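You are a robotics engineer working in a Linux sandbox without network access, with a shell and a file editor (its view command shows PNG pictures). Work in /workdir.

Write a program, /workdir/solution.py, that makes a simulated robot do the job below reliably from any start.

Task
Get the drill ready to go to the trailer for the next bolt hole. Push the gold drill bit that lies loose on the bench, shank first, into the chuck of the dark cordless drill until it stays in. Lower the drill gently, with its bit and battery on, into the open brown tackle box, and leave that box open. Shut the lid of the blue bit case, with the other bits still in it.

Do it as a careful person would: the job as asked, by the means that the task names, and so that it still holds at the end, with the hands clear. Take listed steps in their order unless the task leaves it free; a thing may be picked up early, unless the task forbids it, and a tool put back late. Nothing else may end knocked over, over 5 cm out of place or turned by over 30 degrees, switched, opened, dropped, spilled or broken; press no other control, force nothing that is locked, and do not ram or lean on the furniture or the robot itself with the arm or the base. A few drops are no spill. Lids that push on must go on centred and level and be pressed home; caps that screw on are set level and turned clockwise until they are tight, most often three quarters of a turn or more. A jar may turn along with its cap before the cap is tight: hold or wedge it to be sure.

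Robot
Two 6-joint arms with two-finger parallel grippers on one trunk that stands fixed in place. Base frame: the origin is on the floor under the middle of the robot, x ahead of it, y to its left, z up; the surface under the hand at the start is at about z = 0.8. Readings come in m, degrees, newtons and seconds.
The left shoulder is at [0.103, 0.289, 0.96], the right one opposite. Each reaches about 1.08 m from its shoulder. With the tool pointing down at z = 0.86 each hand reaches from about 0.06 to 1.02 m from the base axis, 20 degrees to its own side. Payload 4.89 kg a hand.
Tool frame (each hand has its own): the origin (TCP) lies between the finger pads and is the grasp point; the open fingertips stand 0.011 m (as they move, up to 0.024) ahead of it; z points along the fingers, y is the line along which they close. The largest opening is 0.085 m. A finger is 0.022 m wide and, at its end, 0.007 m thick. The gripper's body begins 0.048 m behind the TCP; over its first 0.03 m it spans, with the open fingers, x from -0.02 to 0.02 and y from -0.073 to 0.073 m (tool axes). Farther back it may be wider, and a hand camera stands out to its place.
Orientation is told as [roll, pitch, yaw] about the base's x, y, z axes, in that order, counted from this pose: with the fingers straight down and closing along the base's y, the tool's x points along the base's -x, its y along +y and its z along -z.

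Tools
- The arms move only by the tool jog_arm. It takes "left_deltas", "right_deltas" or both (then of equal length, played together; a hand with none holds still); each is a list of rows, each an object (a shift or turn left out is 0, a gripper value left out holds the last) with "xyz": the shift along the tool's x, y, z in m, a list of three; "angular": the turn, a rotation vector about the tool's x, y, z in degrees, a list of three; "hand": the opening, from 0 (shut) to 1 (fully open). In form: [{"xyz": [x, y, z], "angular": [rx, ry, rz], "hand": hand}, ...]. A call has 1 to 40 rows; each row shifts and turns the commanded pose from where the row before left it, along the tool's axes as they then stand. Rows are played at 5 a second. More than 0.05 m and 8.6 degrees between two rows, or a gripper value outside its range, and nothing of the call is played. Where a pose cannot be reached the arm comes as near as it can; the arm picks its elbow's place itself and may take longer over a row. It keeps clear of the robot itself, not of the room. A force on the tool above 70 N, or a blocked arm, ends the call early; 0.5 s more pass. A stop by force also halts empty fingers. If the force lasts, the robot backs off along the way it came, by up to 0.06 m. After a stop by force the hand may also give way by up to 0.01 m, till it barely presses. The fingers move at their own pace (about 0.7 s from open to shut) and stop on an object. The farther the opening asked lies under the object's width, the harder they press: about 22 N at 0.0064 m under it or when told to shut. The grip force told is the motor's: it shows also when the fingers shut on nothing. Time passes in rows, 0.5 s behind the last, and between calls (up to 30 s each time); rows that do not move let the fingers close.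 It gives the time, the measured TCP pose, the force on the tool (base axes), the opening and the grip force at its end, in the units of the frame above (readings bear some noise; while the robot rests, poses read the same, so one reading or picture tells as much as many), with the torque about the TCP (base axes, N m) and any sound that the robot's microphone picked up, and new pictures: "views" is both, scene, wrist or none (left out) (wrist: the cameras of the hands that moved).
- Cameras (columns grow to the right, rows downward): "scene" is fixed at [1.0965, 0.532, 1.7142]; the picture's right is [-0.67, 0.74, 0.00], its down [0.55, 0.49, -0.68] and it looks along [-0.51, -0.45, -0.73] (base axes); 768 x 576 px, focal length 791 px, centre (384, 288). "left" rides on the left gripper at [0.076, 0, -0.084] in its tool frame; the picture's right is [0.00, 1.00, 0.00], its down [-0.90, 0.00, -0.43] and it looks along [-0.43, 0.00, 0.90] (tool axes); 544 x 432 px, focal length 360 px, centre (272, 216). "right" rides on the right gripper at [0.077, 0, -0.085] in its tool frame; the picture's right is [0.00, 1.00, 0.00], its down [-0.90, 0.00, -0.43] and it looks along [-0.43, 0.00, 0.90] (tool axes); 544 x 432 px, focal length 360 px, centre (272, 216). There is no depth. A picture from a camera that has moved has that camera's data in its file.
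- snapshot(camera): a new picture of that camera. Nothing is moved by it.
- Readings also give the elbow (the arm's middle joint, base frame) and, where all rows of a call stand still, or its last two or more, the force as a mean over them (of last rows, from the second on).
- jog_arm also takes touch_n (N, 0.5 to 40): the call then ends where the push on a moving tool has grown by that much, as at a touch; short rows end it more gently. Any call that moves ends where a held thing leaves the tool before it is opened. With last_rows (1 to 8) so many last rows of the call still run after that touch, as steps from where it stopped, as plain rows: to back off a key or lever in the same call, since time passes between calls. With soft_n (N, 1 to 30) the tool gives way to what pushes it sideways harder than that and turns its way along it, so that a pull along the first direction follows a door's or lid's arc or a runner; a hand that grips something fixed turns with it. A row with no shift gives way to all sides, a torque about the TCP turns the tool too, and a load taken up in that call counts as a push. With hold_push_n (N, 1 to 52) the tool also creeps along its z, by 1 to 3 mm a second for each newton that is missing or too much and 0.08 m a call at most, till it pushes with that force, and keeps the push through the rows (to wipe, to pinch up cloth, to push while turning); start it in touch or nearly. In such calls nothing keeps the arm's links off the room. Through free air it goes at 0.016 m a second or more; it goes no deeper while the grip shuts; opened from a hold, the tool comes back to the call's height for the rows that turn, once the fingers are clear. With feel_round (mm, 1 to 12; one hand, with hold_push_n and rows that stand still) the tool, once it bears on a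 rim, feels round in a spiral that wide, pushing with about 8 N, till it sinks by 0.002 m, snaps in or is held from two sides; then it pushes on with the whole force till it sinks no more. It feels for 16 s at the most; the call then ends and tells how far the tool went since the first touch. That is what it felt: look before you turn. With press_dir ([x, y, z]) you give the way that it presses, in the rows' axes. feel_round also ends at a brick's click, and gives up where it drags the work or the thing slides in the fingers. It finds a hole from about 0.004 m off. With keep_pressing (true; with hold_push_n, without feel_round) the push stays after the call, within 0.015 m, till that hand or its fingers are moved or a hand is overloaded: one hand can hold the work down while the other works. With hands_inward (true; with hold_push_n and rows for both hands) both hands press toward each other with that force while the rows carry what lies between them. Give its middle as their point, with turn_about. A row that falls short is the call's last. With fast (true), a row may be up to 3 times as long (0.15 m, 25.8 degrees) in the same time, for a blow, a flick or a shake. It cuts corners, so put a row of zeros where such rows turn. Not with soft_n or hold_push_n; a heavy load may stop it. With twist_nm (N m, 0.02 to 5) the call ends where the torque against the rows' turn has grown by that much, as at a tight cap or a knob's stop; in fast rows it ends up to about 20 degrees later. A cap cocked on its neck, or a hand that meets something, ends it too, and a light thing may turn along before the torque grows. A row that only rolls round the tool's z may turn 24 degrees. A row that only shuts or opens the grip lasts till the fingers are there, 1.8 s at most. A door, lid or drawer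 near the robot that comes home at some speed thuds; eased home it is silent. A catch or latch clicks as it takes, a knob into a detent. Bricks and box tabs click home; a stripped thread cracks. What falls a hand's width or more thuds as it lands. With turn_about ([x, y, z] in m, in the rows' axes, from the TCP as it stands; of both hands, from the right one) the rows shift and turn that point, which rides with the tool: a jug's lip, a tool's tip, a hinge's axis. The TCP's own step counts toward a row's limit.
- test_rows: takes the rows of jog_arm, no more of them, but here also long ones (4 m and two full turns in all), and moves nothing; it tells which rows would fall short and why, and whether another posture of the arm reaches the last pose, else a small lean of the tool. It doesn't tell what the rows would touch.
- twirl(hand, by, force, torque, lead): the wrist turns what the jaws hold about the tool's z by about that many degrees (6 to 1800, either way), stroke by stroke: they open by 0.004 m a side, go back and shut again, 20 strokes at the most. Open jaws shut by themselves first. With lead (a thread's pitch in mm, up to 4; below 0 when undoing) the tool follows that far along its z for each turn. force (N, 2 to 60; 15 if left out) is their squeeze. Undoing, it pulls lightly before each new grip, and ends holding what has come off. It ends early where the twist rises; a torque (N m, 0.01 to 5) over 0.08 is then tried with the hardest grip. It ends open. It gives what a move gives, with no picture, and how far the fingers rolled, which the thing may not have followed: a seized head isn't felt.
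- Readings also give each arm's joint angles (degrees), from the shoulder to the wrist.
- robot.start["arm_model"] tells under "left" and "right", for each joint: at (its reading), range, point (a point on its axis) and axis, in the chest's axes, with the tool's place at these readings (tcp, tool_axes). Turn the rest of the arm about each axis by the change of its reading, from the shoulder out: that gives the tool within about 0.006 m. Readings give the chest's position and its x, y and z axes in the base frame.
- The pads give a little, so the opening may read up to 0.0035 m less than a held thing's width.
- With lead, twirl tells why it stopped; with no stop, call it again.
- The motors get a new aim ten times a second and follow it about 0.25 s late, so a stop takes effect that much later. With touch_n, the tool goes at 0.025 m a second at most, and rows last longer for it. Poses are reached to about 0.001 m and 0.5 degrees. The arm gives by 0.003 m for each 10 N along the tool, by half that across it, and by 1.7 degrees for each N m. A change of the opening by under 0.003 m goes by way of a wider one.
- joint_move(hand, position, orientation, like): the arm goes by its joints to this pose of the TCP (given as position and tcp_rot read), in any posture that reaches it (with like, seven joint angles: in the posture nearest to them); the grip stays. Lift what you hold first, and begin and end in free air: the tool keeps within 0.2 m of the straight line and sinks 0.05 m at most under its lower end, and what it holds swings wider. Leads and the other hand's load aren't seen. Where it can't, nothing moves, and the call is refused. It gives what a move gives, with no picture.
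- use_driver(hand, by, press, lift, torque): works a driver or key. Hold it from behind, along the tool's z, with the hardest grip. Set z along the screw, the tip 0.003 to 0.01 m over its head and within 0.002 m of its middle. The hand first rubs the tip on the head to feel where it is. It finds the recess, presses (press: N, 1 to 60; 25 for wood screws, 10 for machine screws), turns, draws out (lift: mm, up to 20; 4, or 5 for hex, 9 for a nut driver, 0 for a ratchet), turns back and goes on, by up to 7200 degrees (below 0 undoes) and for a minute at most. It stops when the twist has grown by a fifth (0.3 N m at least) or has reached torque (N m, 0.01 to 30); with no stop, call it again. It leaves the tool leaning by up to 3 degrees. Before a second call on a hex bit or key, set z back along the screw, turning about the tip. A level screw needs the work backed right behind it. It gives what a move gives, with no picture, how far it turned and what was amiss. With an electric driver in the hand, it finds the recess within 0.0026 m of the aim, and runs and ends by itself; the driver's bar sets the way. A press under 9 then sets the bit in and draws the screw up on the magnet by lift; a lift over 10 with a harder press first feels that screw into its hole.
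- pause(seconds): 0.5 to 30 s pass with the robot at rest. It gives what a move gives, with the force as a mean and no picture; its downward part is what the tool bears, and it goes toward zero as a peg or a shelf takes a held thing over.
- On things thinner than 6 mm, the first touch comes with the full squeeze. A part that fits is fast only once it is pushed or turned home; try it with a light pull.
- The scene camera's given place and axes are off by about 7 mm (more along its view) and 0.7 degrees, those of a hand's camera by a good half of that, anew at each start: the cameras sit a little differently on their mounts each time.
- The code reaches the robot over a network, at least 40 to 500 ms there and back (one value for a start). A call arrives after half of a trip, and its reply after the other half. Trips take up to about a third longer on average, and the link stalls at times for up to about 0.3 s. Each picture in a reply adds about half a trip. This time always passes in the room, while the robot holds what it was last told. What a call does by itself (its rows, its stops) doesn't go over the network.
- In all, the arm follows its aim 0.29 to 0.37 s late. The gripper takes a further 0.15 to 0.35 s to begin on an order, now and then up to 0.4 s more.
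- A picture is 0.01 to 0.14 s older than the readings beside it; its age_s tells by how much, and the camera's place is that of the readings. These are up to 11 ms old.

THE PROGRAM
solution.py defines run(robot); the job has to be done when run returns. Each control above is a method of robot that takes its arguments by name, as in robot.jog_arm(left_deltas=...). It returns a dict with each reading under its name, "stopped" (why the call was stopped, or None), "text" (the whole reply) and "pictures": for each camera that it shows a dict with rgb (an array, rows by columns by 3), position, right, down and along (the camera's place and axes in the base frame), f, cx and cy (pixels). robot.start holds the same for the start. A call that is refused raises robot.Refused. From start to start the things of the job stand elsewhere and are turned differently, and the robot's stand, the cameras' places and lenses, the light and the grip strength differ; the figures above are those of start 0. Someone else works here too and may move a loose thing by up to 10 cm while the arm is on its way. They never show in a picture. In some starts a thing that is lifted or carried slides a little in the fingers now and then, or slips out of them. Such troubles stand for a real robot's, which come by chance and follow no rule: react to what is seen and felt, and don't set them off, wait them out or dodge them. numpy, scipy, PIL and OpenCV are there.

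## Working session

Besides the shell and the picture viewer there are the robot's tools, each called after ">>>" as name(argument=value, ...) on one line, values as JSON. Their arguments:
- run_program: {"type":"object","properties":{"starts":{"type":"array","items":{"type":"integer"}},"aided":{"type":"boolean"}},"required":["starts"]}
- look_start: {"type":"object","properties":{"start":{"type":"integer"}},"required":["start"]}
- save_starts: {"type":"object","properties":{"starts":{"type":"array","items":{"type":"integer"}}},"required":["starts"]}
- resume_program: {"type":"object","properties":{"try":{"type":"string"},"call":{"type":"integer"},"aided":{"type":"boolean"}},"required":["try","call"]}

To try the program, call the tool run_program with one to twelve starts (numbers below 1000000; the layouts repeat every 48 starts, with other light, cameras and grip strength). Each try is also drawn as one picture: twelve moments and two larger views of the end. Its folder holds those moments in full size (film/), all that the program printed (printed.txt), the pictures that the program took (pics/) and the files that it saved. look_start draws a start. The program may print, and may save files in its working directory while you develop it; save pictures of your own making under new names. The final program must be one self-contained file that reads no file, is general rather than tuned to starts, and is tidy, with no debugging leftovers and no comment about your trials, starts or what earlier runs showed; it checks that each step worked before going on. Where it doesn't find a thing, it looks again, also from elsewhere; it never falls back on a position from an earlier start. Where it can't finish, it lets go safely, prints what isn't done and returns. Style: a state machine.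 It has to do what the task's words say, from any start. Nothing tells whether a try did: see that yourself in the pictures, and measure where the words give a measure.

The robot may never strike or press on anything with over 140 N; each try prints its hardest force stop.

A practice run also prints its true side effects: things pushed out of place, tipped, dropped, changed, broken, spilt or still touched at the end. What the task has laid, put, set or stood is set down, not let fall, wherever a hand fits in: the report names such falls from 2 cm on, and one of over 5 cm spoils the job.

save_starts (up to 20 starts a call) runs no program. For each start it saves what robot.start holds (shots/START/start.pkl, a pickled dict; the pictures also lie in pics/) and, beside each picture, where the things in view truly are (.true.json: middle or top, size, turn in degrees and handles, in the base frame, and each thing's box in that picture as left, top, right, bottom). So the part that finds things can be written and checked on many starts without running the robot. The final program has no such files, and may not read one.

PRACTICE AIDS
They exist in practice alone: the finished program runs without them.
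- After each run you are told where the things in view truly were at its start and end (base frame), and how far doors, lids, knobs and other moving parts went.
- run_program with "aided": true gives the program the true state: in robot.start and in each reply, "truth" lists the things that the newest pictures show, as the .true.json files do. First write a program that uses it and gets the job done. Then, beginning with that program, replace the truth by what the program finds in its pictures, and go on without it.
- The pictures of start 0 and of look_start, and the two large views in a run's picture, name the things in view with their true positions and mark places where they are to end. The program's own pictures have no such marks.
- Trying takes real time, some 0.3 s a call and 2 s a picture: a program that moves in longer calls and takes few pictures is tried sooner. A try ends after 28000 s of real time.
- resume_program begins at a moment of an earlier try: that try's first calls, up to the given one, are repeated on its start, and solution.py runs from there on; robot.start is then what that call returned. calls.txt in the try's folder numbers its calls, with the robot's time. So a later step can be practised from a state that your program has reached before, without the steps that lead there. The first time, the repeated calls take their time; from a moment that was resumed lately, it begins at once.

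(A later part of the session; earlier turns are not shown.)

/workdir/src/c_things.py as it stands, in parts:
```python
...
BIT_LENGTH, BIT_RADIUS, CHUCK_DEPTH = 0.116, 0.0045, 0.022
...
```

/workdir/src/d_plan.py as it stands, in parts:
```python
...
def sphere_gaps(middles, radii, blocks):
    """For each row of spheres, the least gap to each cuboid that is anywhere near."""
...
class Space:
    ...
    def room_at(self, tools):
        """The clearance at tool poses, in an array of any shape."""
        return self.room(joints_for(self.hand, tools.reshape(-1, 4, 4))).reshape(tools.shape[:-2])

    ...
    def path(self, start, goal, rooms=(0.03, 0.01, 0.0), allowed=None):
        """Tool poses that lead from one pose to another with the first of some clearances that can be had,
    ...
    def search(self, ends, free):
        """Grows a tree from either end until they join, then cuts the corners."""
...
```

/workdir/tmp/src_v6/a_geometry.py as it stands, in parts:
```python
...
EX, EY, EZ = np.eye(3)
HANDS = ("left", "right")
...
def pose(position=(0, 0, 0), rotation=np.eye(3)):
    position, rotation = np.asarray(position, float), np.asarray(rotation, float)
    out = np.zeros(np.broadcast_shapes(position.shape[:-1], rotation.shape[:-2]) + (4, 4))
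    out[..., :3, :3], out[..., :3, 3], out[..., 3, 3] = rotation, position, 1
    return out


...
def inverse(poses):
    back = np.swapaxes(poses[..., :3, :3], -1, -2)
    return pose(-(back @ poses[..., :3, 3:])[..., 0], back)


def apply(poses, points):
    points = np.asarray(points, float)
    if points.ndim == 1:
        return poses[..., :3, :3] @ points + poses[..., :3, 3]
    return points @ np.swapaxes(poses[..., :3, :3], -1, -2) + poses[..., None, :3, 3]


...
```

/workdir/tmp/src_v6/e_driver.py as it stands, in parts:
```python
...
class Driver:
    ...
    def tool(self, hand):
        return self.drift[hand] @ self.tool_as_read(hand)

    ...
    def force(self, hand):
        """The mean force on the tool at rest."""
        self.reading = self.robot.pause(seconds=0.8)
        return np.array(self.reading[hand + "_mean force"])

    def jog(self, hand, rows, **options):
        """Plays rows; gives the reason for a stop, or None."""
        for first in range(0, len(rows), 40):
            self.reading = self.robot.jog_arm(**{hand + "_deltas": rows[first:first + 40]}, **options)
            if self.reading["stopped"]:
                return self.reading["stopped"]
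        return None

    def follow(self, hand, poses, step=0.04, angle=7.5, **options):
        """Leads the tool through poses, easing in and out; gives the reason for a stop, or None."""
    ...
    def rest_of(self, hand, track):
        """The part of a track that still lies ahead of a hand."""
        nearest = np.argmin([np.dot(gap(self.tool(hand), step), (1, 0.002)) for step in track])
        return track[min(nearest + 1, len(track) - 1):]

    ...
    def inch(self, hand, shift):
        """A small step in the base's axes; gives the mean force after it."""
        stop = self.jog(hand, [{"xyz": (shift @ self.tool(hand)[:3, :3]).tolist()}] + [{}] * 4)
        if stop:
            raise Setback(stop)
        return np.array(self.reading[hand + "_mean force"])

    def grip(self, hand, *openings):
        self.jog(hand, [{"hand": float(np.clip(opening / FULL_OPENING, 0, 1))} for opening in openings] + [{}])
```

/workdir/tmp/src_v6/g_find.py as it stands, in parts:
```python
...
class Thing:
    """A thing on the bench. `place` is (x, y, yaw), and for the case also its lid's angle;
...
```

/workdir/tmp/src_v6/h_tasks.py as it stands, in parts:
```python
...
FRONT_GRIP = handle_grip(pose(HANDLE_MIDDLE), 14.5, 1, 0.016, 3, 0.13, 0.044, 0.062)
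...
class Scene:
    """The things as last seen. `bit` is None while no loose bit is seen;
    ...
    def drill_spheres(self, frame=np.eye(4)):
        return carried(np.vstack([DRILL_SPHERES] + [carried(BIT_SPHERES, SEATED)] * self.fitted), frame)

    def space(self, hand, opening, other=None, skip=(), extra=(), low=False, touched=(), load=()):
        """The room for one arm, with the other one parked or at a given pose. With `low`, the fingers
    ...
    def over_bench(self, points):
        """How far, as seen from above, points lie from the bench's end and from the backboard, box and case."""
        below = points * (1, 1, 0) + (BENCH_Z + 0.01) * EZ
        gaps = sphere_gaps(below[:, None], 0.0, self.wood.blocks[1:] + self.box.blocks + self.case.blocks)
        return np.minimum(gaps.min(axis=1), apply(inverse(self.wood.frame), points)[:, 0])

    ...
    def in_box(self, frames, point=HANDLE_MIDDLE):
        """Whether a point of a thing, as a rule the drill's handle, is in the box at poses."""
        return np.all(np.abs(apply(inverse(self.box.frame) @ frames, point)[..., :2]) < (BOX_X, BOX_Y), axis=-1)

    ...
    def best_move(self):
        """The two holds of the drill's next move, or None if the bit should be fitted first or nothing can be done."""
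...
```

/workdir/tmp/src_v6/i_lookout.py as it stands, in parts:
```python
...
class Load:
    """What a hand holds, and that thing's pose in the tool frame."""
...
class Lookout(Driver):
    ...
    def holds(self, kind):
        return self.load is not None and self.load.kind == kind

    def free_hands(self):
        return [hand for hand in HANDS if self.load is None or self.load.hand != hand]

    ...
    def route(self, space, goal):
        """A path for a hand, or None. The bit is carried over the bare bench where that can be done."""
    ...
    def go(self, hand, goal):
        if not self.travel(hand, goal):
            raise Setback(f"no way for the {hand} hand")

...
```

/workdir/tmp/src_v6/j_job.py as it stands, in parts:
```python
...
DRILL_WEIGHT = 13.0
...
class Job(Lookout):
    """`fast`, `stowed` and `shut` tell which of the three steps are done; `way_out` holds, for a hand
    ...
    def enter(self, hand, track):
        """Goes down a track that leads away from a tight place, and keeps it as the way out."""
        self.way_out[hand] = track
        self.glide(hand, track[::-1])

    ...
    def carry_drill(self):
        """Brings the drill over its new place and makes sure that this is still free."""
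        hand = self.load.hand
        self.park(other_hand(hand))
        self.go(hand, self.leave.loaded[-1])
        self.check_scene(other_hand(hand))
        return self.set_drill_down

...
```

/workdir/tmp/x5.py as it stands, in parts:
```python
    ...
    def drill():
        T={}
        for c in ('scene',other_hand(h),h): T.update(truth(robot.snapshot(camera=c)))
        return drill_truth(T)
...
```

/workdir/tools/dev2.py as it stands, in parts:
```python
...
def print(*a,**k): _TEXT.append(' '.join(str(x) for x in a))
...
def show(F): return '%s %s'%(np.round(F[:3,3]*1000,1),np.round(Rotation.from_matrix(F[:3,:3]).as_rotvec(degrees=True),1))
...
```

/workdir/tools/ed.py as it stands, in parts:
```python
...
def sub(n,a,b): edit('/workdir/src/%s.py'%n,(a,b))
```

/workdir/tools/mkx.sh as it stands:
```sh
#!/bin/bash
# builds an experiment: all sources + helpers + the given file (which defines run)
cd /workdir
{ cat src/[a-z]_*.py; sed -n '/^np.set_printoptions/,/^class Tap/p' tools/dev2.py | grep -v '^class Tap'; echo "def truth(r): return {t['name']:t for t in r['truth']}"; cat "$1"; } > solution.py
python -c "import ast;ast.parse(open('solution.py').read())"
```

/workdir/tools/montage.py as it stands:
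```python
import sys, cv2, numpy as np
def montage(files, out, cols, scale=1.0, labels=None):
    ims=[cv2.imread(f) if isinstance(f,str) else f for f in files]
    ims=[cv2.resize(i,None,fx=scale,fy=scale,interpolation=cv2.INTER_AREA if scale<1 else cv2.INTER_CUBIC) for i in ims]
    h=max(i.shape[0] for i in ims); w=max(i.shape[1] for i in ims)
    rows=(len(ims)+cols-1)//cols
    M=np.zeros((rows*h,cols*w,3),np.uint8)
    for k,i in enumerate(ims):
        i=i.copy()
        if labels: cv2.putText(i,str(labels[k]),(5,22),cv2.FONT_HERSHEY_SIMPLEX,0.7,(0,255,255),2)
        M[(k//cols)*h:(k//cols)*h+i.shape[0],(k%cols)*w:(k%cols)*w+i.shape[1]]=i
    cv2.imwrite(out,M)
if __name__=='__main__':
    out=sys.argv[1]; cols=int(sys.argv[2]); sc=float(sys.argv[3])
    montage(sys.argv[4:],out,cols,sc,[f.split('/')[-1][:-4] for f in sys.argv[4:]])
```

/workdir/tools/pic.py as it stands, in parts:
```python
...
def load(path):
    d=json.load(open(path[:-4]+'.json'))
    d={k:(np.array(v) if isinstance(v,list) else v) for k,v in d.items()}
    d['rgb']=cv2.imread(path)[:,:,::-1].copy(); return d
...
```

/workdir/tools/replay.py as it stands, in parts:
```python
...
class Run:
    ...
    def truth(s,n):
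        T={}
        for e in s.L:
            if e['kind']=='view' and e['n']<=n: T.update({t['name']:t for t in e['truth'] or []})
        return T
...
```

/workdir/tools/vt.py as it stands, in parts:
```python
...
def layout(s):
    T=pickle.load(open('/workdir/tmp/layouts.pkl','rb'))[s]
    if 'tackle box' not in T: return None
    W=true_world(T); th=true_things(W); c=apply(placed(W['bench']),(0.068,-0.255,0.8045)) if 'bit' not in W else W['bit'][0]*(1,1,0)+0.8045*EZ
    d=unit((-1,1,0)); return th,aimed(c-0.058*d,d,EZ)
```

View /workdir/tmp/m.png

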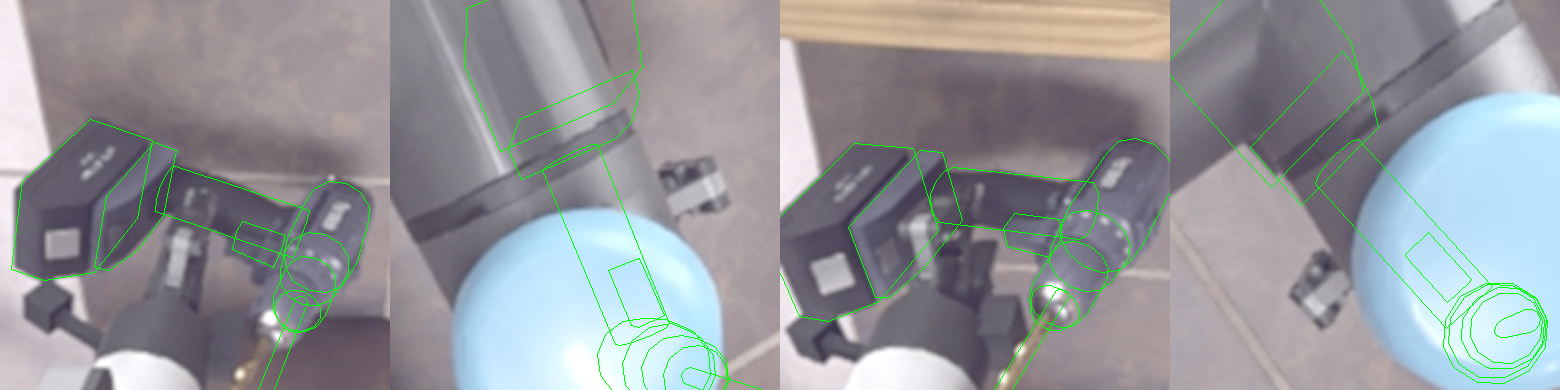

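```bash
cd /workdir && cat > tmp/x9.py <<'E'
def run(robot):
    j=Job(robot); h='right'
    j.force(h); r=j.reading
    print('t',r['time_s'],'tool',show(j.tool(h)),'f',r[h+'_mean force'],'tq',np.array(r[h+'_torque']),'w',r[h+'_gripper_width'],'g',r[h+'_grip_force'])
    F=j.tool(h)@inverse(FRONT_GRIP.tool)
    print('believed mouth',show(F),'chuck middle',apply(F,-0.0285*EZ).round(3)*1000)
    robot.snapshot(camera='right'); robot.snapshot(camera='scene')
E
tools/mkx.sh tmp/x9.py
```

```text
(no output)
```

>>> resume_program(try="048_start637083", call=214, aided=false)

```text
start 637083: the program ran to its end; ended at 457 s after 3 calls; force stops 0; side effects: drill floor is still touched; drill floor chuck is still touched; drill floor bit is still touched; picture: runs/051_start637083/film.png
truly, at the start (base frame, m): drill chuck middle [0.529, 0.133, 0.948], turned to -0.0 degrees (shut 0.0, open 360.0); black cordless drill middle [0.553, 0.157, 0.86], turned 136.0 degrees; tackle box top [0.776, -0.133, 0.804], turned 139.0 degrees; blue bit case lid middle [0.702, 0.387, 0.888], turned to 112.0 degrees (shut 0.0, open 112.0); tackle box lid middle [0.669, -0.04, 1.136], turned to 98.0 degrees (shut 0.0, open 98.0); drill battery middle [0.64, 0.249, 0.864], turned 136.0 degrees; drill trigger middle [0.552, 0.157, 0.886], slid to -0.0 (shut 0.0, open 0.008); drill clutch ring middle [0.521, 0.124, 0.913], turned to 0.0 degrees (shut 0.0, open 120.0); drill direction switch middle [0.532, 0.143, 0.873], slid to 0.005 (shut -0.005, open 0.005); brown tackle box middle [0.773, -0.13, 0.895], turned 139.0 degrees; thickest drill bit middle [0.736, 0.274, 0.809], turned -135.0 degrees
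truly, at the end (base frame, m): drill chuck middle [0.788, -0.061, 1.161], turned to 0.0 degrees (shut 0.0, open 360.0); black cordless drill middle [0.782, -0.09, 1.07], turned -4.0 degrees; tackle box top [0.776, -0.133, 0.804], turned 139.0 degrees; blue bit case lid middle [0.702, 0.387, 0.888], turned to 112.0 degrees (shut 0.0, open 112.0); drill trigger middle [0.783, -0.091, 1.097], slid to -0.0 (shut 0.0, open 0.008); drill battery middle [0.773, -0.217, 1.068], turned -4.0 degrees; drill clutch ring middle [0.787, -0.047, 1.126], turned to 0.0 degrees (shut 0.0, open 120.0); drill speed switch middle [0.79, -0.001, 1.107], slid to 0.0 (shut 0.0, open 0.01); large drill bit middle [0.787, -0.085, 1.223], turned -52.0 degrees; tackle box lid middle [0.669, -0.04, 1.136], turned to 98.0 degrees (shut 0.0, open 98.0); brown tackle box middle [0.773, -0.13, 0.895], turned 139.0 degrees; marker pen middle [1.04, -0.021, 0.809], turned -135.0 degrees; blue bit case latch middle [0.809, 0.226, 0.818], slid to 0.0 (shut 0.0, open 0.022)
truly, parts that move: drill chuck turns from 0 (shut) to 360 (open) degrees: -0 at the start, -0 to -0 on the way, 0 at the end; blue bit case lid turns from 0 (shut) to 112 (open) degrees: 112 at the start, 112 to 112 on the way, 112 at the end; tackle box lid turns from 0 (shut) to 98 (open) degrees: 98 at the start, 98 to 98 on the way, 98 at the end; drill trigger slides from 0 (shut) to 8 (open) mm: -0 at the start, -0 to -0 on the way, -0 at the end; drill clutch ring turns from 0 (shut) to 120 (open) degrees: 0 at the start, 0 to 0 on the way, 0 at the end; drill direction switch slides from -5 (shut) to 5 (open) mm: 5 at the start, 5 to 5 on the way, 5 at the end; blue bit case latch slides from 0 (shut) to 22 (open) mm: 0 at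 the start, 0 to 0 on the way, 0 at the end; drill speed switch slides from 0 (shut) to 10 (open) mm: 0 at the start, 0 to 0 on the way, 0 at the end
t 456.3 tool [ 779.1 -133.5 1076.8] [-121.1  130.4    6.4] f [0.06, 0.29, -13.09] tq [0.1  0.   0.02] w 0.0433 g 25.5
believed mouth [ 787.8  -66.1 1203.7] [18.8  1.  -4.4] chuck middle [ 788.  -57. 1177.]
```

>>> resume_program(try="048_start637083", call=243, aided=false)

```text
start 637083: the program ran to its end; ended at 532 s after 3 calls; force stops 0; side effects: drill floor is still touched; picture: runs/052_start637083/film.png
truly, at the start (base frame, m): drill chuck middle [0.529, 0.133, 0.948], turned to -0.0 degrees (shut 0.0, open 360.0); black cordless drill middle [0.553, 0.157, 0.86], turned 136.0 degrees; tackle box top [0.776, -0.133, 0.804], turned 139.0 degrees; blue bit case lid middle [0.702, 0.387, 0.888], turned to 112.0 degrees (shut 0.0, open 112.0); tackle box lid middle [0.669, -0.04, 1.136], turned to 98.0 degrees (shut 0.0, open 98.0); drill battery middle [0.64, 0.249, 0.864], turned 136.0 degrees; drill trigger middle [0.552, 0.157, 0.886], slid to -0.0 (shut 0.0, open 0.008); drill clutch ring middle [0.521, 0.124, 0.913], turned to 0.0 degrees (shut 0.0, open 120.0); drill direction switch middle [0.532, 0.143, 0.873], slid to 0.005 (shut -0.005, open 0.005); brown tackle box middle [0.773, -0.13, 0.895], turned 139.0 degrees; thickest drill bit middle [0.736, 0.274, 0.809], turned -135.0 degrees
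truly, at the end (base frame, m): drill chuck middle [0.442, 0.072, 0.991], turned to 0.0 degrees (shut 0.0, open 360.0); black cordless drill middle [0.389, 0.039, 0.919], turned -60.0 degrees; tackle box top [0.776, -0.133, 0.804], turned 139.0 degrees; blue bit case lid middle [0.702, 0.387, 0.888], turned to 112.0 degrees (shut 0.0, open 112.0); drill trigger middle [0.397, 0.044, 0.944], slid to -0.0 (shut 0.0, open 0.008); drill direction switch middle [0.415, 0.048, 0.923], slid to 0.005 (shut -0.005, open 0.005); drill battery middle [0.287, -0.02, 0.967], turned -60.0 degrees; drill clutch ring middle [0.442, 0.07, 0.954], turned to -0.0 degrees (shut 0.0, open 120.0); drill speed switch middle [0.472, 0.087, 0.918], slid to 0.0 (shut 0.0, open 0.01); large drill bit middle [0.443, 0.074, 1.057], turned -106.0 degrees; tackle box lid middle [0.669, -0.04, 1.136], turned to 98.0 degrees (shut 0.0, open 98.0)
truly, parts that move: drill chuck turns from 0 (shut) to 360 (open) degrees: -0 at the start, -0 to -0 on the way, 0 at the end; blue bit case lid turns from 0 (shut) to 112 (open) degrees: 112 at the start, 112 to 112 on the way, 112 at the end; tackle box lid turns from 0 (shut) to 98 (open) degrees: 98 at the start, 98 to 98 on the way, 98 at the end; drill trigger slides from 0 (shut) to 8 (open) mm: -0 at the start, -0 to -0 on the way, -0 at the end; drill clutch ring turns from 0 (shut) to 120 (open) degrees: 0 at the start, 0 to 0 on the way, -0 at the end; drill direction switch slides from -5 (shut) to 5 (open) mm: 5 at the start, 5 to 5 on the way, 5 at the end; drill speed switch slides from 0 (shut) to 10 (open) mm: 0 at the start, 0 to 0 on the way, 0 at the end; blue bit case latch slides from 0 (shut) to 22 (open) mm: 0 at the start, 0 to 0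 on the way, 0 at the end
t 531.7 tool [357.   19.9 946.7] [  41.8 -156.3    7.5] f [0.13, 0.23, -13.11] tq [0.03 0.   0.02] w 0.0427 g 23.9
believed mouth [ 453.7   76.5 1037.1] [ -4.1   1.9 -60. ] chuck middle [ 452.   75. 1009.]
```

```bash
cd /workdir && python - <<'E'
import glob,re
import numpy as np
rows=[]
for f in sorted(glob.glob('runs/0[234]*/log.txt')):
    L=open(f).read().split('\n'); st=None; cur=[]
    for l in L:
        m=re.match(r'\[\d+\] t=(\d+) (\w+)',l)
        if m: st=m.group(2); t=m.group(1)
        m=re.search(r'drill(\d) \[([^\]]*)\] \[([^\]]*)\]',l)
        if m and st in('take_drill','carry_drill') and l.startswith('      '):
            v=np.array(m.group(2).split(),float); r=np.array(m.group(3).split(),float)
            rows.append((f.split('/')[1],st,v,r))
c=[r for r in rows if r[1]=='carry_drill']
print(len(c),'carries')
for i,r in enumerate(rows):
    if r[1]=='carry_drill' and (abs(r[2][2])>6 or np.abs(r[3]).max()>4): print(r[0],'take',rows[i-1][2],rows[i-1][3],'carry',r[2],r[3])
print(np.percentile([r[2][2] for r in c],[5,25,50,75,95]))
E
```

```text
149 carries
021_start0 take [1.1 4.5 5.1] [-0.1 -0.3 -0. ] carry [ 1.8 10.8  9.4] [-0.8  0.5 -0.2]
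021_start6 take [1.7 7.9 2.2] [ 0.1  1.3 -0.3] carry [ 4.3  9.8 17.3] [ 2.3  2.5 -0.3]
024_start28 take [0.9 0.9 0.3] [ 0.3 -0.4 -0.2] carry [  0.3  15.6 -10.8] [-5.2  6.2  8.7]
024_start28 take [ 1.2  6.1 -8.5] [-3.4  0.6  0. ] carry [ 1.   6.3 -8.1] [-3.5  0.8  0. ]
024_start33 take [25.5  3.1 -4.6] [-1.9  4.4 -8.5] carry [30.2  5.8 -7.3] [-3.5  5.3 -9.2]
024_start33 take [ 2.4  6.3 -9.6] [-3.7  0.9 -0.2] carry [ 2.1  6.4 -9.7] [-3.4  0.5 -0.1]
030_start10 take [-1.3  2.2 -0.3] [ 0.3  0.  -0. ] carry [-0.1  7.2  9.4] [ 0.4 -0.6 -0.2]
030_start11 take [ 1.6  2.2 -0.4] [ 0.1  0.3 -0.4] carry [-5.2  8.3  6.5] [-0.2 -2.1  0.4]
030_start12 take [ 0.8  4.2 -1.9] [0.1 0.1 0.3] carry [4.6 8.1 7.9] [ 0.3  2.  -0. ]
030_start30 take [-0.1  6.6 -9. ] [-3.3 -0.2  0.1] carry [ -0.4   7.  -10.5] [-3.7 -0.2  0.3]
032_start15 take [-0.8  3.1  5. ] [ 0.6 -0.4  0. ] carry [ 0.6 10.  15.1] [ 0.2  0.5 -0.1]
032_start16 take [1.5 3.2 0. ] [-0.1  0.1 -0.5] carry [-4.   8.8  9.4] [ 1.1 -2.   0.1]
037_start38 take [0.4 4.  6.5] [0.5 0.7 0.2] carry [ 2.8  8.3 12.3] [0.2 1.  0.1]
038_start40 take [-5.9  7.3  5.3] [-2.  -2.6  0.7] carry [-8.2  9.2 11.5] [-1.2 -3.2  0.4]
039_start48437 take [-0.4  3.4  0.3] [ 0.3 -0.2 -0.2] carry [-2.3 10.4 14.6] [ 1.  -0.9  0.2]
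039_start48553 take [-0.   5.1 -8.3] [-3.   0.4  0. ] carry [ 0.3  4.4 -8.1] [-2.7  0.6  0. ]
039_start48604 take [-0.6  6.3 -9.1] [-3.4  0.2  0.1] carry [  2.4   6.2 -10.2] [-3.9  0.1 -0.3]
040_start48339 take [1.3 1.8 0.4] [ 0.9 -0.3 -0.1] carry [ 9.6  8.4 10.3] [-0.9  4.1 -0.7]
040_start96121 take [-1.3  5.9 -9.7] [-3.4  0.4  0.3] carry [ 1.8  5.4 -9.2] [-4.1  0.1 -0.2]
040_start96331 take [1.2 1.7 0.5] [-0.3  0.1 -0.5] carry [1.7 8.9 7.6] [-1.1  1.5  0.2]
047_start144017 take [-0.7  2.9  0.2] [ 0.5 -0.1 -0.1] carry [ -0.5 -20.9  30.2] [11.4 -0.1 -0.1]
047_start144025 take [2.2 1.7 2. ] [ 0.8  0.1 -0.7] carry [ 9.7  8.1 -6.2] [-2.4  0.3 -0.3]
047_start144025 take [ 1.6  5.  -9.5] [-3.7  0.8  0.1] carry [  1.7   6.  -10.7] [-3.5  0.8  0.1]
047_start144028 take [ 0.9  6.4 -8.3] [-2.9  0.3  0. ] carry [-0.2  5.7 -6.3] [-3.4  0.7  0. ]
047_start144030 take [ 1.3  6.1 -9.8] [-3.8 -0.1 -0.1] carry [ -0.3   7.4 -10.8] [-3.6 -0.1  0. ]
047_start96273 take [-0.4  5.5 -8.6] [-3.4 -0.  -0.2] carry [-0.5  4.9 -9.3] [-3.2 -0.5  0. ]
[-8.76 -2.5  -0.3   0.9   9.4 ]
```

```bash
cd /workdir && cp -r src tmp/src_v7 && cat tools/ed.py && python - <<'E'
import sys; sys.path.insert(0,'tools')
from ed import sub
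sub('j_job','''        """Lowers the drill until its weight is off the hand, and only then lets go."""
        hand, leave, self.fumbled = self.load.hand, self.leave, True
        self.enter(hand, leave.loaded[2:])
        self.way_out[hand] = leave.loaded
        self.follow(hand, [*leave.loaded[1::-1], pose(-0.012 * EZ) @ leave.loaded[0]], step=0.002, touch_n=5)
        if not any(self.inch(hand, -0.0012 * EZ)[2] > -1.5 for _ in range(35)):
''','''        """Lowers the drill until its weight is off the hand, and only then lets go. It may touch down
        early, as it may have slid in the fingers."""
        hand, leave, self.fumbled = self.load.hand, self.leave, True
        self.enter(hand, leave.loaded[4:])
        self.way_out[hand] = leave.loaded
        landing = np.array([*leave.loaded[3::-1], pose(-0.012 * EZ) @ leave.loaded[0]])
        for _ in range(3):
            self.follow(hand, self.rest_of(hand, landing), step=0.002, touch_n=5)
            if self.force(hand)[2] > 2 - DRILL_WEIGHT:
                break
        if not any(self.inch(hand, -0.0012 * EZ)[2] > -1.5 for _ in range(45)):
''')
sub('i_lookout','''        """A path for a hand, or None. The bit is carried over the bare bench where that can be done."""
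        start = self.tool(space.hand)
        if self.holds("bit") and self.load.hand == space.hand:
            def margin(tools):
                return self.scene.over_bench(apply(tools @ self.load.pose, BIT_LENGTH / 2 * EZ))

            wanted = min(0.06, *margin(np.array([start, goal]))) - 0.008
            path''','''        """A path for a hand, or None. Where that can be done, the bit is carried over the bare bench,
        and the drill so high that it may slide down in the fingers."""
        start = self.tool(space.hand)
        if space.hand not in self.free_hands():
            def margin(tools):
                if self.holds("drill"):
                    return np.minimum(space.room_at(pose(-SLIDE * EZ) @ tools), 0.018)
                return np.minimum(self.scene.over_bench(apply(tools @ self.load.pose, BIT_LENGTH / 2 * EZ)), 0.06)

            wanted = margin(np.array([start, goal])).min() - 0.008
            path''')
sub('i_lookout','SAFE_HEIGHT = 1.36\n','SAFE_HEIGHT = 1.36\nSLIDE = 0.035  # how much lower than it was taken the drill may come to hang\n')
E
awk '$2>395 && $2<520 {printf "%s:%s%s ", $1,$2,substr($4,1,1)}' runs/048_start418521/calls.txt; cat tmp/p4.py | head -30
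```

```text
def edit(p,*pairs):
    s=open(p).read()
    for a,b in pairs:
        assert s.count(a)==1,(p,a,s.count(a))
        s=s.replace(a,b)
    open(p,'w').write(s)
def cut(p,a,b,new):
    s=open(p).read(); i=s.index(a); j=s.index(b,i) if b else len(s); open(p,'w').write(s[:i]+new+s[j:])
def sub(n,a,b): edit('/workdir/src/%s.py'%n,(a,b))
177:395.5j 178:398.4j 179:401.3j 180:405.0j 181:406.1p 182:406.2s 183:407.4p 184:407.5s 185:411.4j 186:414.6j 187:418.3j 188:420.8j 189:424.8j 190:426.2p 191:431.7j 192:435.3j 193:439.0j 194:442.7j 195:447.5j 196:452.9j 197:454.0p 198:454.1s 199:457.9j 200:461.5j 201:465.2j 202:468.8j 203:470.7j 204:472.5j 205:474.3j 206:476.2j 207:478.0j 208:479.8j 209:483.4j 210:487.4j 211:491.3j 212:494.9j 213:498.6j 214:501.1j 215:503.8j 216:506.5j 217:509.1j 218:510.2p 219:510.3s 220:512.9j 221:515.4j 222:516.5p 223:516.6s 224:519.6j exec(open('/workdir/tools/vt.py').read())
def draw(s,th,bit,S=230):
    im=np.full((int(1.1*S),int(1.2*S),3),255,np.uint8)
    P=lambda p:np.round(np.column_stack([(0.6-p[:,1])*S,(1.08-p[:,0])*S])).astype(np.int32)
    col={'wood':(0,140,200),'box':(40,60,120),'case':(200,100,0),'drill':(60,60,60)}
    for k,t in th.items():
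        for i,h in enumerate(t.hulls):
            cv2.polylines(im,[cv2.convexHull(P(h))],True,col[k] if not(k=='box' and i) else (0,0,255),1 if not(k=='box' and i) else 2)
    cv2.polylines(im,[P(apply(bit,[(0,0,0),(0,0,BIT_LENGTH)]))],False,(0,200,255),2)
    for h in HANDS: cv2.circle(im,tuple(P(SHOULDER[h][None])[0].tolist()),5,(0,0,0),-1)
    cv2.putText(im,str(s),(5,18),0,0.6,(0,0,0),2); cv2.rectangle(im,(0,0),im.shape[1::-1],(180,180,180))
    return im
if __name__=='__main__':
    ims=[]
    for s in range(48):
        L=layout(s)
        if L is None: continue
        ims.append(draw(s,*L)); b=L[0]['box'].place; d=L[0]['drill'].place
    while len(ims)%7: ims.append(ims[0]*0)
    cv2.imwrite('tmp/a.png',np.vstack([np.hstack(ims[i:i+7]) for i in range(0,len(ims),7)]))
```

```bash
cd /workdir && cat > tmp/p15.py <<'E'
exec(open('/workdir/tools/vt.py').read())
exec(open('/workdir/src/i_lookout.py').read())
import time
class F(Lookout):
    def __init__(s): pass
    def tool(s,h): return s.T[h]
for s in ([int(a) for a in sys.argv[1:]] or range(48)):
    L=layout(s)
    if L is None: continue
    th,bit=L; c=apply(bit,0.058*EZ); S=Scene(bit=Thing('bit',(c[0],c[1],135.)),**th); out=[]
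    for k in range(7):
        m=S.best_move()
        if m:
            take,leave=m; inside=S.in_box(leave.drill.frame)
            sp=S.space(take.hand,take.grip.width,skip=['drill'],load=S.drill_spheres(inverse(take.grip.tool)))
            f=F(); f.T={take.hand:take.loaded[-1]}; f.scene=S; f.load=Load(take.hand,'drill',inverse(take.grip.tool))
            p=sp.path(take.loaded[-1],leave.loaded[-1]); t=time.process_time(); q=f.route(sp,leave.loaded[-1]); t=time.process_time()-t
            ld=S.drill_spheres(inverse(take.grip.tool)); ob=S.box.blocks+S.case.blocks+S.wood.blocks
            low=lambda p:1000*sphere_gaps(apply(pose(-0.03*EZ)@p,ld[:,:3]),ld[:,3],ob).min()
            if inside or low(p)<5 or t>2: out.append('%s n %d>%d low %.0f>%.0f room %.0f>%.0f %.0fs'%('BOX' if inside else 'b',len(p),len(q),low(p),low(q),1000*np.median(sp.room_at(p)),1000*np.median(sp.room_at(q)),t))
            S=replace(S,drill=leave.drill)
            if inside: break
        elif not S.fitted and S.drill.rest==0: S=replace(S,bit=None,fitted=True)
        else: out.append('STUCK'); break
    print(s,' | '.join(out),flush=True)
E
(OMP_NUM_THREADS=1 python tmp/p15.py $(seq 0 23) > tmp/p15_0.txt 2>&1 &) ; OMP_NUM_THREADS=1 timeout 560 python tmp/p15.py $(seq 24 47) > tmp/p15_1.txt 2>&1; cat tmp/p15_0.txt tmp/p15_1.txt
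```

```text
1 BOX n 82>78 low 15>15 room 33>33 4s
2 BOX n 42>40 low 0>14 room 35>35 1s
3 b n 77>96 low 13>14 room 54>46 2s | BOX n 68>76 low 18>18 room 34>33 1s
4 BOX n 73>72 low 5>17 room 32>32 3s
5 BOX n 90>89 low 9>11 room 33>33 4s
6 BOX n 88>88 low 15>15 room 35>35 2s
7 BOX n 67>67 low 16>16 room 36>36 1s
8 BOX n 53>53 low 5>5 room 34>34 1s
9 BOX n 124>92 low 9>21 room 34>32 4s
10 BOX n 44>44 low 1>1 room 27>27 2s
11 BOX n 79>89 low 19>19 room 35>33 1s
12 BOX n 107>107 low 17>17 room 36>36 4s
13 BOX n 142>147 low 14>14 room 34>36 3s
15 BOX n 84>83 low 6>17 room 33>34 1s
16 BOX n 64>97 low 19>19 room 33>35 3s
18 BOX n 84>120 low 19>19 room 33>33 2s
19 BOX n 82>103 low 12>18 room 31>33 2s
20 BOX n 57>57 low 1>1 room 32>32 1s
21 BOX n 38>37 low -6>-2 room 21>21 1s
22 BOX n 50>58 low 8>20 room 33>33 4s
23 BOX n 39>40 low -10>8 room 15>15 8s
24 BOX n 46>46 low 16>16 room 35>35 1s
25 b n 48>48 low 2>2 room 40>40 1s | BOX n 49>50 low 25>25 room 32>32 1s
26 BOX n 83>81 low 17>17 room 36>35 2s
27 BOX n 69>64 low 18>18 room 33>34 2s
28 b n 59>60 low 1>17 room 47>57 1s | b n 72>62 low 26>12 room 34>35 2s | BOX n 64>64 low 19>19 room 33>33 1s
29 BOX n 101>101 low 11>11 room 37>37 3s
30 b n 66>65 low 0>15 room 53>62 1s | BOX n 54>54 low 15>15 room 32>31 3s
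32 BOX n 92>92 low 1>1 room 30>30 3s
33 b n 57>58 low 0>1 room 38>43 1s | b n 51>48 low 14>19 room 43>33 4s | BOX n 90>77 low 18>18 room 32>31 2s
34 BOX n 51>50 low 2>18 room 33>33 1s
35 BOX n 77>77 low 14>14 room 32>32 1s
36 BOX n 49>50 low -4>13 room 35>36 1s
37 BOX n 43>45 low 1>15 room 35>36 1s
38 BOX n 44>50 low 8>14 room 34>33 1s
39 BOX n 69>69 low 17>17 room 35>35 2s
40 BOX n 77>65 low 4>-1 room 36>29 1s
41 BOX n 35>41 low -4>14 room 33>34 1s
42 BOX n 80>81 low 2>16 room 33>34 2s
43 BOX n 87>87 low 15>15 room 36>36 1s
44 BOX n 113>80 low 9>17 room 34>36 1s
45 BOX n 84>85 low 4>15 room 37>37 2s
46 BOX n 55>55 low 7>7 room 35>35 1s
47 BOX n 105>103 low 10>11 room 36>36 3s
```

```bash
cd /workdir && sed -n 1,22p tools/replay.py; grep -n "set_drill_down" runs/049_start637083/log.txt
```

```text
import glob,sys,pickle
sys.path.insert(0,'/workdir/tools')
exec('\n'.join(open(f).read() for f in sorted(glob.glob('/workdir/src/[a-z]_*.py'))))
from montage import montage
np.set_printoptions(precision=2,suppress=True,linewidth=200)
def show(F): return '%s %s'%(np.round(F[:3,3]*1000,1),np.round(Rotation.from_matrix(F[:3,:3]).as_rotvec(degrees=True),1))
def drill_truth(T):
    c=T['drill chuck']; a=unit(c['axis']); m=np.array(c['pivot']); b=np.array(T['drill battery']['centre'])
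    y=m-b; y=unit(y-a*(y@a)); return pose(m,np.column_stack([np.cross(y,a),y,a]))
def rich(o):
    if isinstance(o,tuple) and len(o)==2 and isinstance(o[0],str) and isinstance(o[1],dict): return globals()[o[0]](**{k:rich(v) for k,v in o[1].items() if k in globals()[o[0]].__dataclass_fields__})
    return o
class Fake(Job):
    def __init__(s,e):
        d=pickle.loads(e['state']); s.__dict__.update({k:rich(v) for k,v in d.items()}); s.cameras={h:Camera() for h in HANDS}
        for h in HANDS: s.cameras[h].mount,s.cameras[h].cast=d['cams'][h]
    def tool(s,h): return s.tools[h]
    def opening(s,h): return s.openings[h]
class Run:
    def __init__(s,d): s.L=pickle.load(open('/workdir/runs/'+d+'/log.pkl','rb'))
    def job(s,n): return Fake([e for e in s.L if e['n']<=n][-1])
    def state(s,n): return Fake([e for e in s.L if e['n']<=n and e['kind']=='state'][-1])
11:[56] t=126 set_drill_down
51:[232] t=471 set_drill_down
```

```bash
cd /workdir && cat > tmp/x10.py <<'E'
import pickle
def rich(o):
    if isinstance(o,tuple) and len(o)==2 and isinstance(o[0],str) and isinstance(o[1],dict): return globals()[o[0]](**{k:rich(v) for k,v in o[1].items() if k in globals()[o[0]].__dataclass_fields__})
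    return o
def run(robot):
    L=pickle.load(open('/workdir/runs/049_start637083/log.pkl','rb'))
    d=pickle.loads([e for e in L if e['kind']=='state' and e['n']==232][-1]['state'])
    j=Job(robot)
    for k in ('scene','load','take','leave','fast'): setattr(j,k,rich(d[k]))
    for h in HANDS: j.cameras[h].mount,j.cameras[h].cast=d['cams'][h]
    h='right'; jog=j.jog
    def logged(hand,rows,**k):
        r=jog(hand,rows,**k); T=truth(j.reading) if j.reading.get('truth') else {}
        if j.load is not None or 'hand' in rows[0]: print(len(rows),'z %.1f'%(1000*(j.tool(h)-j.leave.loaded[0])[2,3]),'fz',j.reading[h+'_ft_force'][2],(r or '')[:20],'thud'*('thud' in j.reading['text']),end=' | ')
        return r
    j.jog=logged
    s=j.carry_drill(); s=s(); s=s(); print('stowed',j.stowed,j.scene.drill)
E
tools/mkx.sh tmp/x10.py
```

```text
(no output)
```

>>> resume_program(try="048_start637083", call=214, aided=false)

```text
start 637083: the program ran to its end; ended at 596 s after 68 calls; force stops 0; side effects: none; picture: runs/053_start637083/film.png
truly, at the start (base frame, m): drill chuck middle [0.529, 0.133, 0.948], turned to -0.0 degrees (shut 0.0, open 360.0); black cordless drill middle [0.553, 0.157, 0.86], turned 136.0 degrees; tackle box top [0.776, -0.133, 0.804], turned 139.0 degrees; blue bit case lid middle [0.702, 0.387, 0.888], turned to 112.0 degrees (shut 0.0, open 112.0); tackle box lid middle [0.669, -0.04, 1.136], turned to 98.0 degrees (shut 0.0, open 98.0); drill battery middle [0.64, 0.249, 0.864], turned 136.0 degrees; drill trigger middle [0.552, 0.157, 0.886], slid to -0.0 (shut 0.0, open 0.008); drill clutch ring middle [0.521, 0.124, 0.913], turned to 0.0 degrees (shut 0.0, open 120.0); drill direction switch middle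 [0.532, 0.143, 0.873], slid to 0.005 (shut -0.005, open 0.005); brown tackle box middle [0.773, -0.13, 0.895], turned 139.0 degrees; thickest drill bit middle [0.736, 0.274, 0.809], turned -135.0 degrees
truly, at the end (base frame, m): drill chuck middle [0.778, -0.057, 0.952], turned to 0.0 degrees (shut 0.0, open 360.0); black cordless drill middle [0.775, -0.091, 0.864], turned -5.0 degrees; tackle box top [0.776, -0.133, 0.804], turned 139.0 degrees; blue bit case lid middle [0.702, 0.387, 0.888], turned to 112.0 degrees (shut 0.0, open 112.0)
truly, parts that move: drill chuck turns from 0 (shut) to 360 (open) degrees: -0 at the start, -0 to -0 on the way, 0 at the end; blue bit case lid turns from 0 (shut) to 112 (open) degrees: 112 at the start, 112 to 112 on the way, 112 at the end; tackle box lid turns from 0 (shut) to 98 (open) degrees: 98 at the start, 98 to 98 on the way, 98 at the end; drill trigger slides from 0 (shut) to 8 (open) mm: -0 at the start, -0 to -0 on the way, -0 at the end; drill clutch ring turns from 0 (shut) to 120 (open) degrees: 0 at the start, 0 to 0 on the way, 0 at the end; drill direction switch slides from -5 (shut) to 5 (open) mm: 5 at the start, 5 to 5 on the way, 5 at the end; drill speed switch slides from 0 (shut) to 10 (open) mm: 0 at the start, 0 to 0 on the way, 0 at the end; blue bit case latch slides from 0 (shut) to 22 (open) mm: 0 at the start, 0 to 0 on the way, 0 at the end
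5 z 210.3 fz -12.9   | 15 z 154.7 fz -12.8   | 15 z 99.7 fz -13.6   | 16 z 39.8 fz -14.1   | 30 z 21.6 fz -13.3 stopped in row 13 (r  | 21 z 19.0 fz -11.6 stopped in row 6 (ri  | 20 z 19.0 fz -12.2 stopped in row 4 (ri  | 5 z 19.1 fz -10.1   | 5 z 19.1 fz -6.3   | 5 z 19.0 fz -3.6   | 5 z 19.0 fz -0.2   | 6 z 19.3 fz 0.3   | stowed True Thing(kind='drill', place=(np.float64(0.7763409606107806), np.float64(-0.06346250068707407), np.float64(355.50267283229965)), rest=0, support=0.7783542698568937)
```

```bash
cd /workdir && python - <<'E'
import sys; sys.path.insert(0,'tools')
from ed import sub
sub('j_job','''        landing = np.array([*leave.loaded[3::-1], pose(-0.012 * EZ) @ leave.loaded[0]])
        for _ in range(3):
            self.follow(hand, self.rest_of(hand, landing), step=0.002, touch_n=5)
            if self.force(hand)[2] > 2 - DRILL_WEIGHT:
                break
        if not any(self.inch(hand, -0.0012 * EZ)[2] > -1.5 for _ in range(45)):
''','''        self.follow(hand, [*leave.loaded[3::-1], pose(-0.012 * EZ) @ leave.loaded[0]], step=0.002, touch_n=5)
        if not any(self.inch(hand, -0.0012 * EZ)[2] > -1.5 for _ in range(50)):
''')
E
cat > tmp/x9.py <<'E'
def run(robot):
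    j=Job(robot); h='right'
    j.force(h); r=j.reading
    print('t',r['time_s'],'f',r[h+'_mean force'],'w',r[h+'_gripper_width'],'q',r[h+'_joint angles'])
    F=j.tool(h)@inverse(FRONT_GRIP.tool)
    print('believed mouth',show(F),'chuck middle',apply(F,-0.0296*EZ).round(3)*1000)
    robot.snapshot(camera='right'); robot.snapshot(camera='scene')
E
tools/mkx.sh tmp/x9.py; awk '$2>230 && $2<335 {printf "%s:%s%s ", $1,$2,substr($4,1,1)}' runs/048_start418521/calls.txt
```

```text
95:231.8j 96:234.4j 97:235.6p 98:235.7s 99:236.9p 100:237.0s 101:240.2j 102:243.4j 103:244.6j 104:245.7p 105:245.8s 106:248.5j 107:249.8j 108:251.0j 109:252.2j 110:253.8j 111:256.7j 112:260.3j 113:264.9j 114:268.9j 115:270.0p 116:270.1s 117:271.3p 118:271.5s 119:274.6j 120:277.0j 121:278.1p 122:278.2s 123:281.2j 124:283.9j 125:285.0p 126:285.1s 127:287.8j 128:290.3j 129:292.9j 130:295.8j 131:300.9j 132:302.7j 133:304.6j 134:306.4j 135:308.2j 136:310.0j 137:311.8j 138:313.6j 139:315.4j 140:317.2j 141:319.1j 142:320.9j 143:322.5j 144:326.1j 145:328.9j 146:331.9j 147:334.5j 
```

>>> resume_program(try="048_start418521", call=198, aided=false)

```text
start 418521: the program ran to its end; ended at 452 s after 3 calls; force stops 0; side effects: drill floor was dropped, not set down; black cordless drill was let fall 24 cm into its place; picture: runs/054_start418521/film.png
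truly, at the start (base frame, m): drill chuck middle [0.484, 0.163, 0.948], turned to -0.0 degrees (shut 0.0, open 360.0); black cordless drill middle [0.483, 0.129, 0.86], turned -1.0 degrees; blue bit case lid middle [0.667, 0.352, 0.888], turned to 112.0 degrees (shut 0.0, open 112.0); tackle box lid middle [0.665, -0.105, 1.136], turned to 98.0 degrees (shut 0.0, open 98.0); drill speed switch middle [0.485, 0.22, 0.891], slid to 0.0 (shut 0.0, open 0.01); drill clutch ring middle [0.484, 0.175, 0.913], turned to 0.0 degrees (shut 0.0, open 120.0); drill direction switch middle [0.489, 0.153, 0.873], slid to 0.005 (shut -0.005, open 0.005); drill battery middle [0.482, 0.002, 0.864], turned -1.0 degrees; brown tackle box middle [0.793, -0.157, 0.895], turned 158.0 degrees; thickest drill bit middle [0.701, 0.238, 0.809], turned -135.0 degrees; thick drill bit middle [0.724, 0.255, 0.808], turned -135.0 degrees; large drill bit middle [0.434, -0.01, 0.805], turned -135.0 degrees; blue bit case middle [0.74, 0.278, 0.811], turned -135.0 degrees; medium drill bit middle [0.75, 0.269, 0.807], turned -135.0 degrees; thin drill bit middle [0.772, 0.286, 0.806], turned -135.0 degrees; thinnest drill bit middle [0.795, 0.302, 0.806], turned -135.0 degrees
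truly, at the end (base frame, m): drill chuck middle [0.913, -0.086, 0.833], turned to 0.3 degrees (shut 0.0, open 360.0); black cordless drill middle [0.852, -0.088, 0.906], turned 92.0 degrees; tackle box top [0.795, -0.157, 0.804], turned 157.0 degrees; blue bit case lid middle [0.667, 0.352, 0.888], turned to 112.0 degrees (shut 0.0, open 112.0); tackle box lid middle [0.666, -0.103, 1.136], turned to 97.2 degrees (shut 0.0, open 98.0); drill direction switch middle [0.88, -0.082, 0.902], slid to 0.005 (shut -0.005, open 0.005); brown tackle box middle [0.791, -0.156, 0.895], turned 157.0 degrees; drill trigger middle [0.861, -0.088, 0.881], slid to -0.0 (shut 0.0, open 0.008); drill battery middle [0.734, -0.091, 0.862], turned 92.0 degrees; drill clutch ring middle [0.913, -0.086, 0.87], turned to 0.0 degrees (shut 0.0, open 120.0); large drill bit middle [0.839, -0.188, 0.809], turned -50.0 degrees; marker pen middle [1.044, -0.016, 0.809], turned -135.0 degrees
truly, parts that move: drill chuck turns from 0 (shut) to 360 (open) degrees: -0 at the start, -0.1 to 0.4 on the way, 0.3 at the end; blue bit case lid turns from 0 (shut) to 112 (open) degrees: 112 at the start, 112 to 112 on the way, 112 at the end; tackle box lid turns from 0 (shut) to 98 (open) degrees: 98 at the start, 97.2 to 98 on the way, 97.2 at the end; drill speed switch slides from 0 (shut) to 10 (open) mm: 0 at the start, 0 to 9.9 on the way, 9.9 at the end; drill clutch ring turns from 0 (shut) to 120 (open) degrees: 0 at the start, 0 to 0 on the way, 0 at the end; drill direction switch slides from -5 (shut) to 5 (open) mm: 5 at the start, 5 to 5 on the way, 5 at the end; blue bit case latch slides from 0 (shut) to 22 (open) mm: 0 at the start, 0 to 0 on the way, 0 at the end; drill trigger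 slides from 0 (shut) to 8 (open) mm: -0 at the start, -0 to -0 on the way, -0 at the end
t 451.9 f [-0.2, 0.02, -0.16] w 0.0001 q [8.9, 46.5, 0.0, 25.5, 68.3, 83.7, -79.8]
believed mouth [ 803.4  -78.3 1255.5] [20.1  4.5 -2.1] chuck middle [ 801.  -68. 1228.]
```

```bash
cd /workdir; ls runs | tail -20; cat runs/054_start418521/calls.txt | tail -20; echo; sed -n 183,202p runs/048_start418521/calls.txt
```

```text
047_start96273
048_start283218
048_start306464
048_start309660
048_start348102
048_start407825
048_start418521
048_start435055
048_start441596
048_start597485
048_start637083
048_start728450
048_start811174
049_start418521
049_start637083
050_start637083
051_start637083
052_start637083
053_start637083
054_start418521
182 402.4 s snapshot
183 403.6 s pause
184 403.7 s snapshot
185 407.5 s jog_arm
186 410.8 s jog_arm
187 414.4 s jog_arm
188 416.9 s jog_arm
189 421.0 s jog_arm
190 422.4 s pause
191 427.8 s jog_arm
192 431.4 s jog_arm
193 435.1 s jog_arm
194 439.7 s jog_arm
195 442.8 s jog_arm
196 449.2 s jog_arm
197 450.3 s pause
198 450.4 s snapshot
199 451.9 s pause
200 452.1 s snapshot
201 452.2 s snapshot

183 407.4 s pause
184 407.5 s snapshot
185 411.4 s jog_arm
186 414.6 s jog_arm
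187 418.3 s jog_arm
188 420.8 s jog_arm
189 424.8 s jog_arm
190 426.2 s pause
191 431.7 s jog_arm
192 435.3 s jog_arm
193 439.0 s jog_arm
194 442.7 s jog_arm
195 447.5 s jog_arm
196 452.9 s jog_arm
197 454.0 s pause
198 454.1 s snapshot
199 457.9 s jog_arm
200 461.5 s jog_arm
201 465.2 s jog_arm
202 468.8 s jog_arm
```

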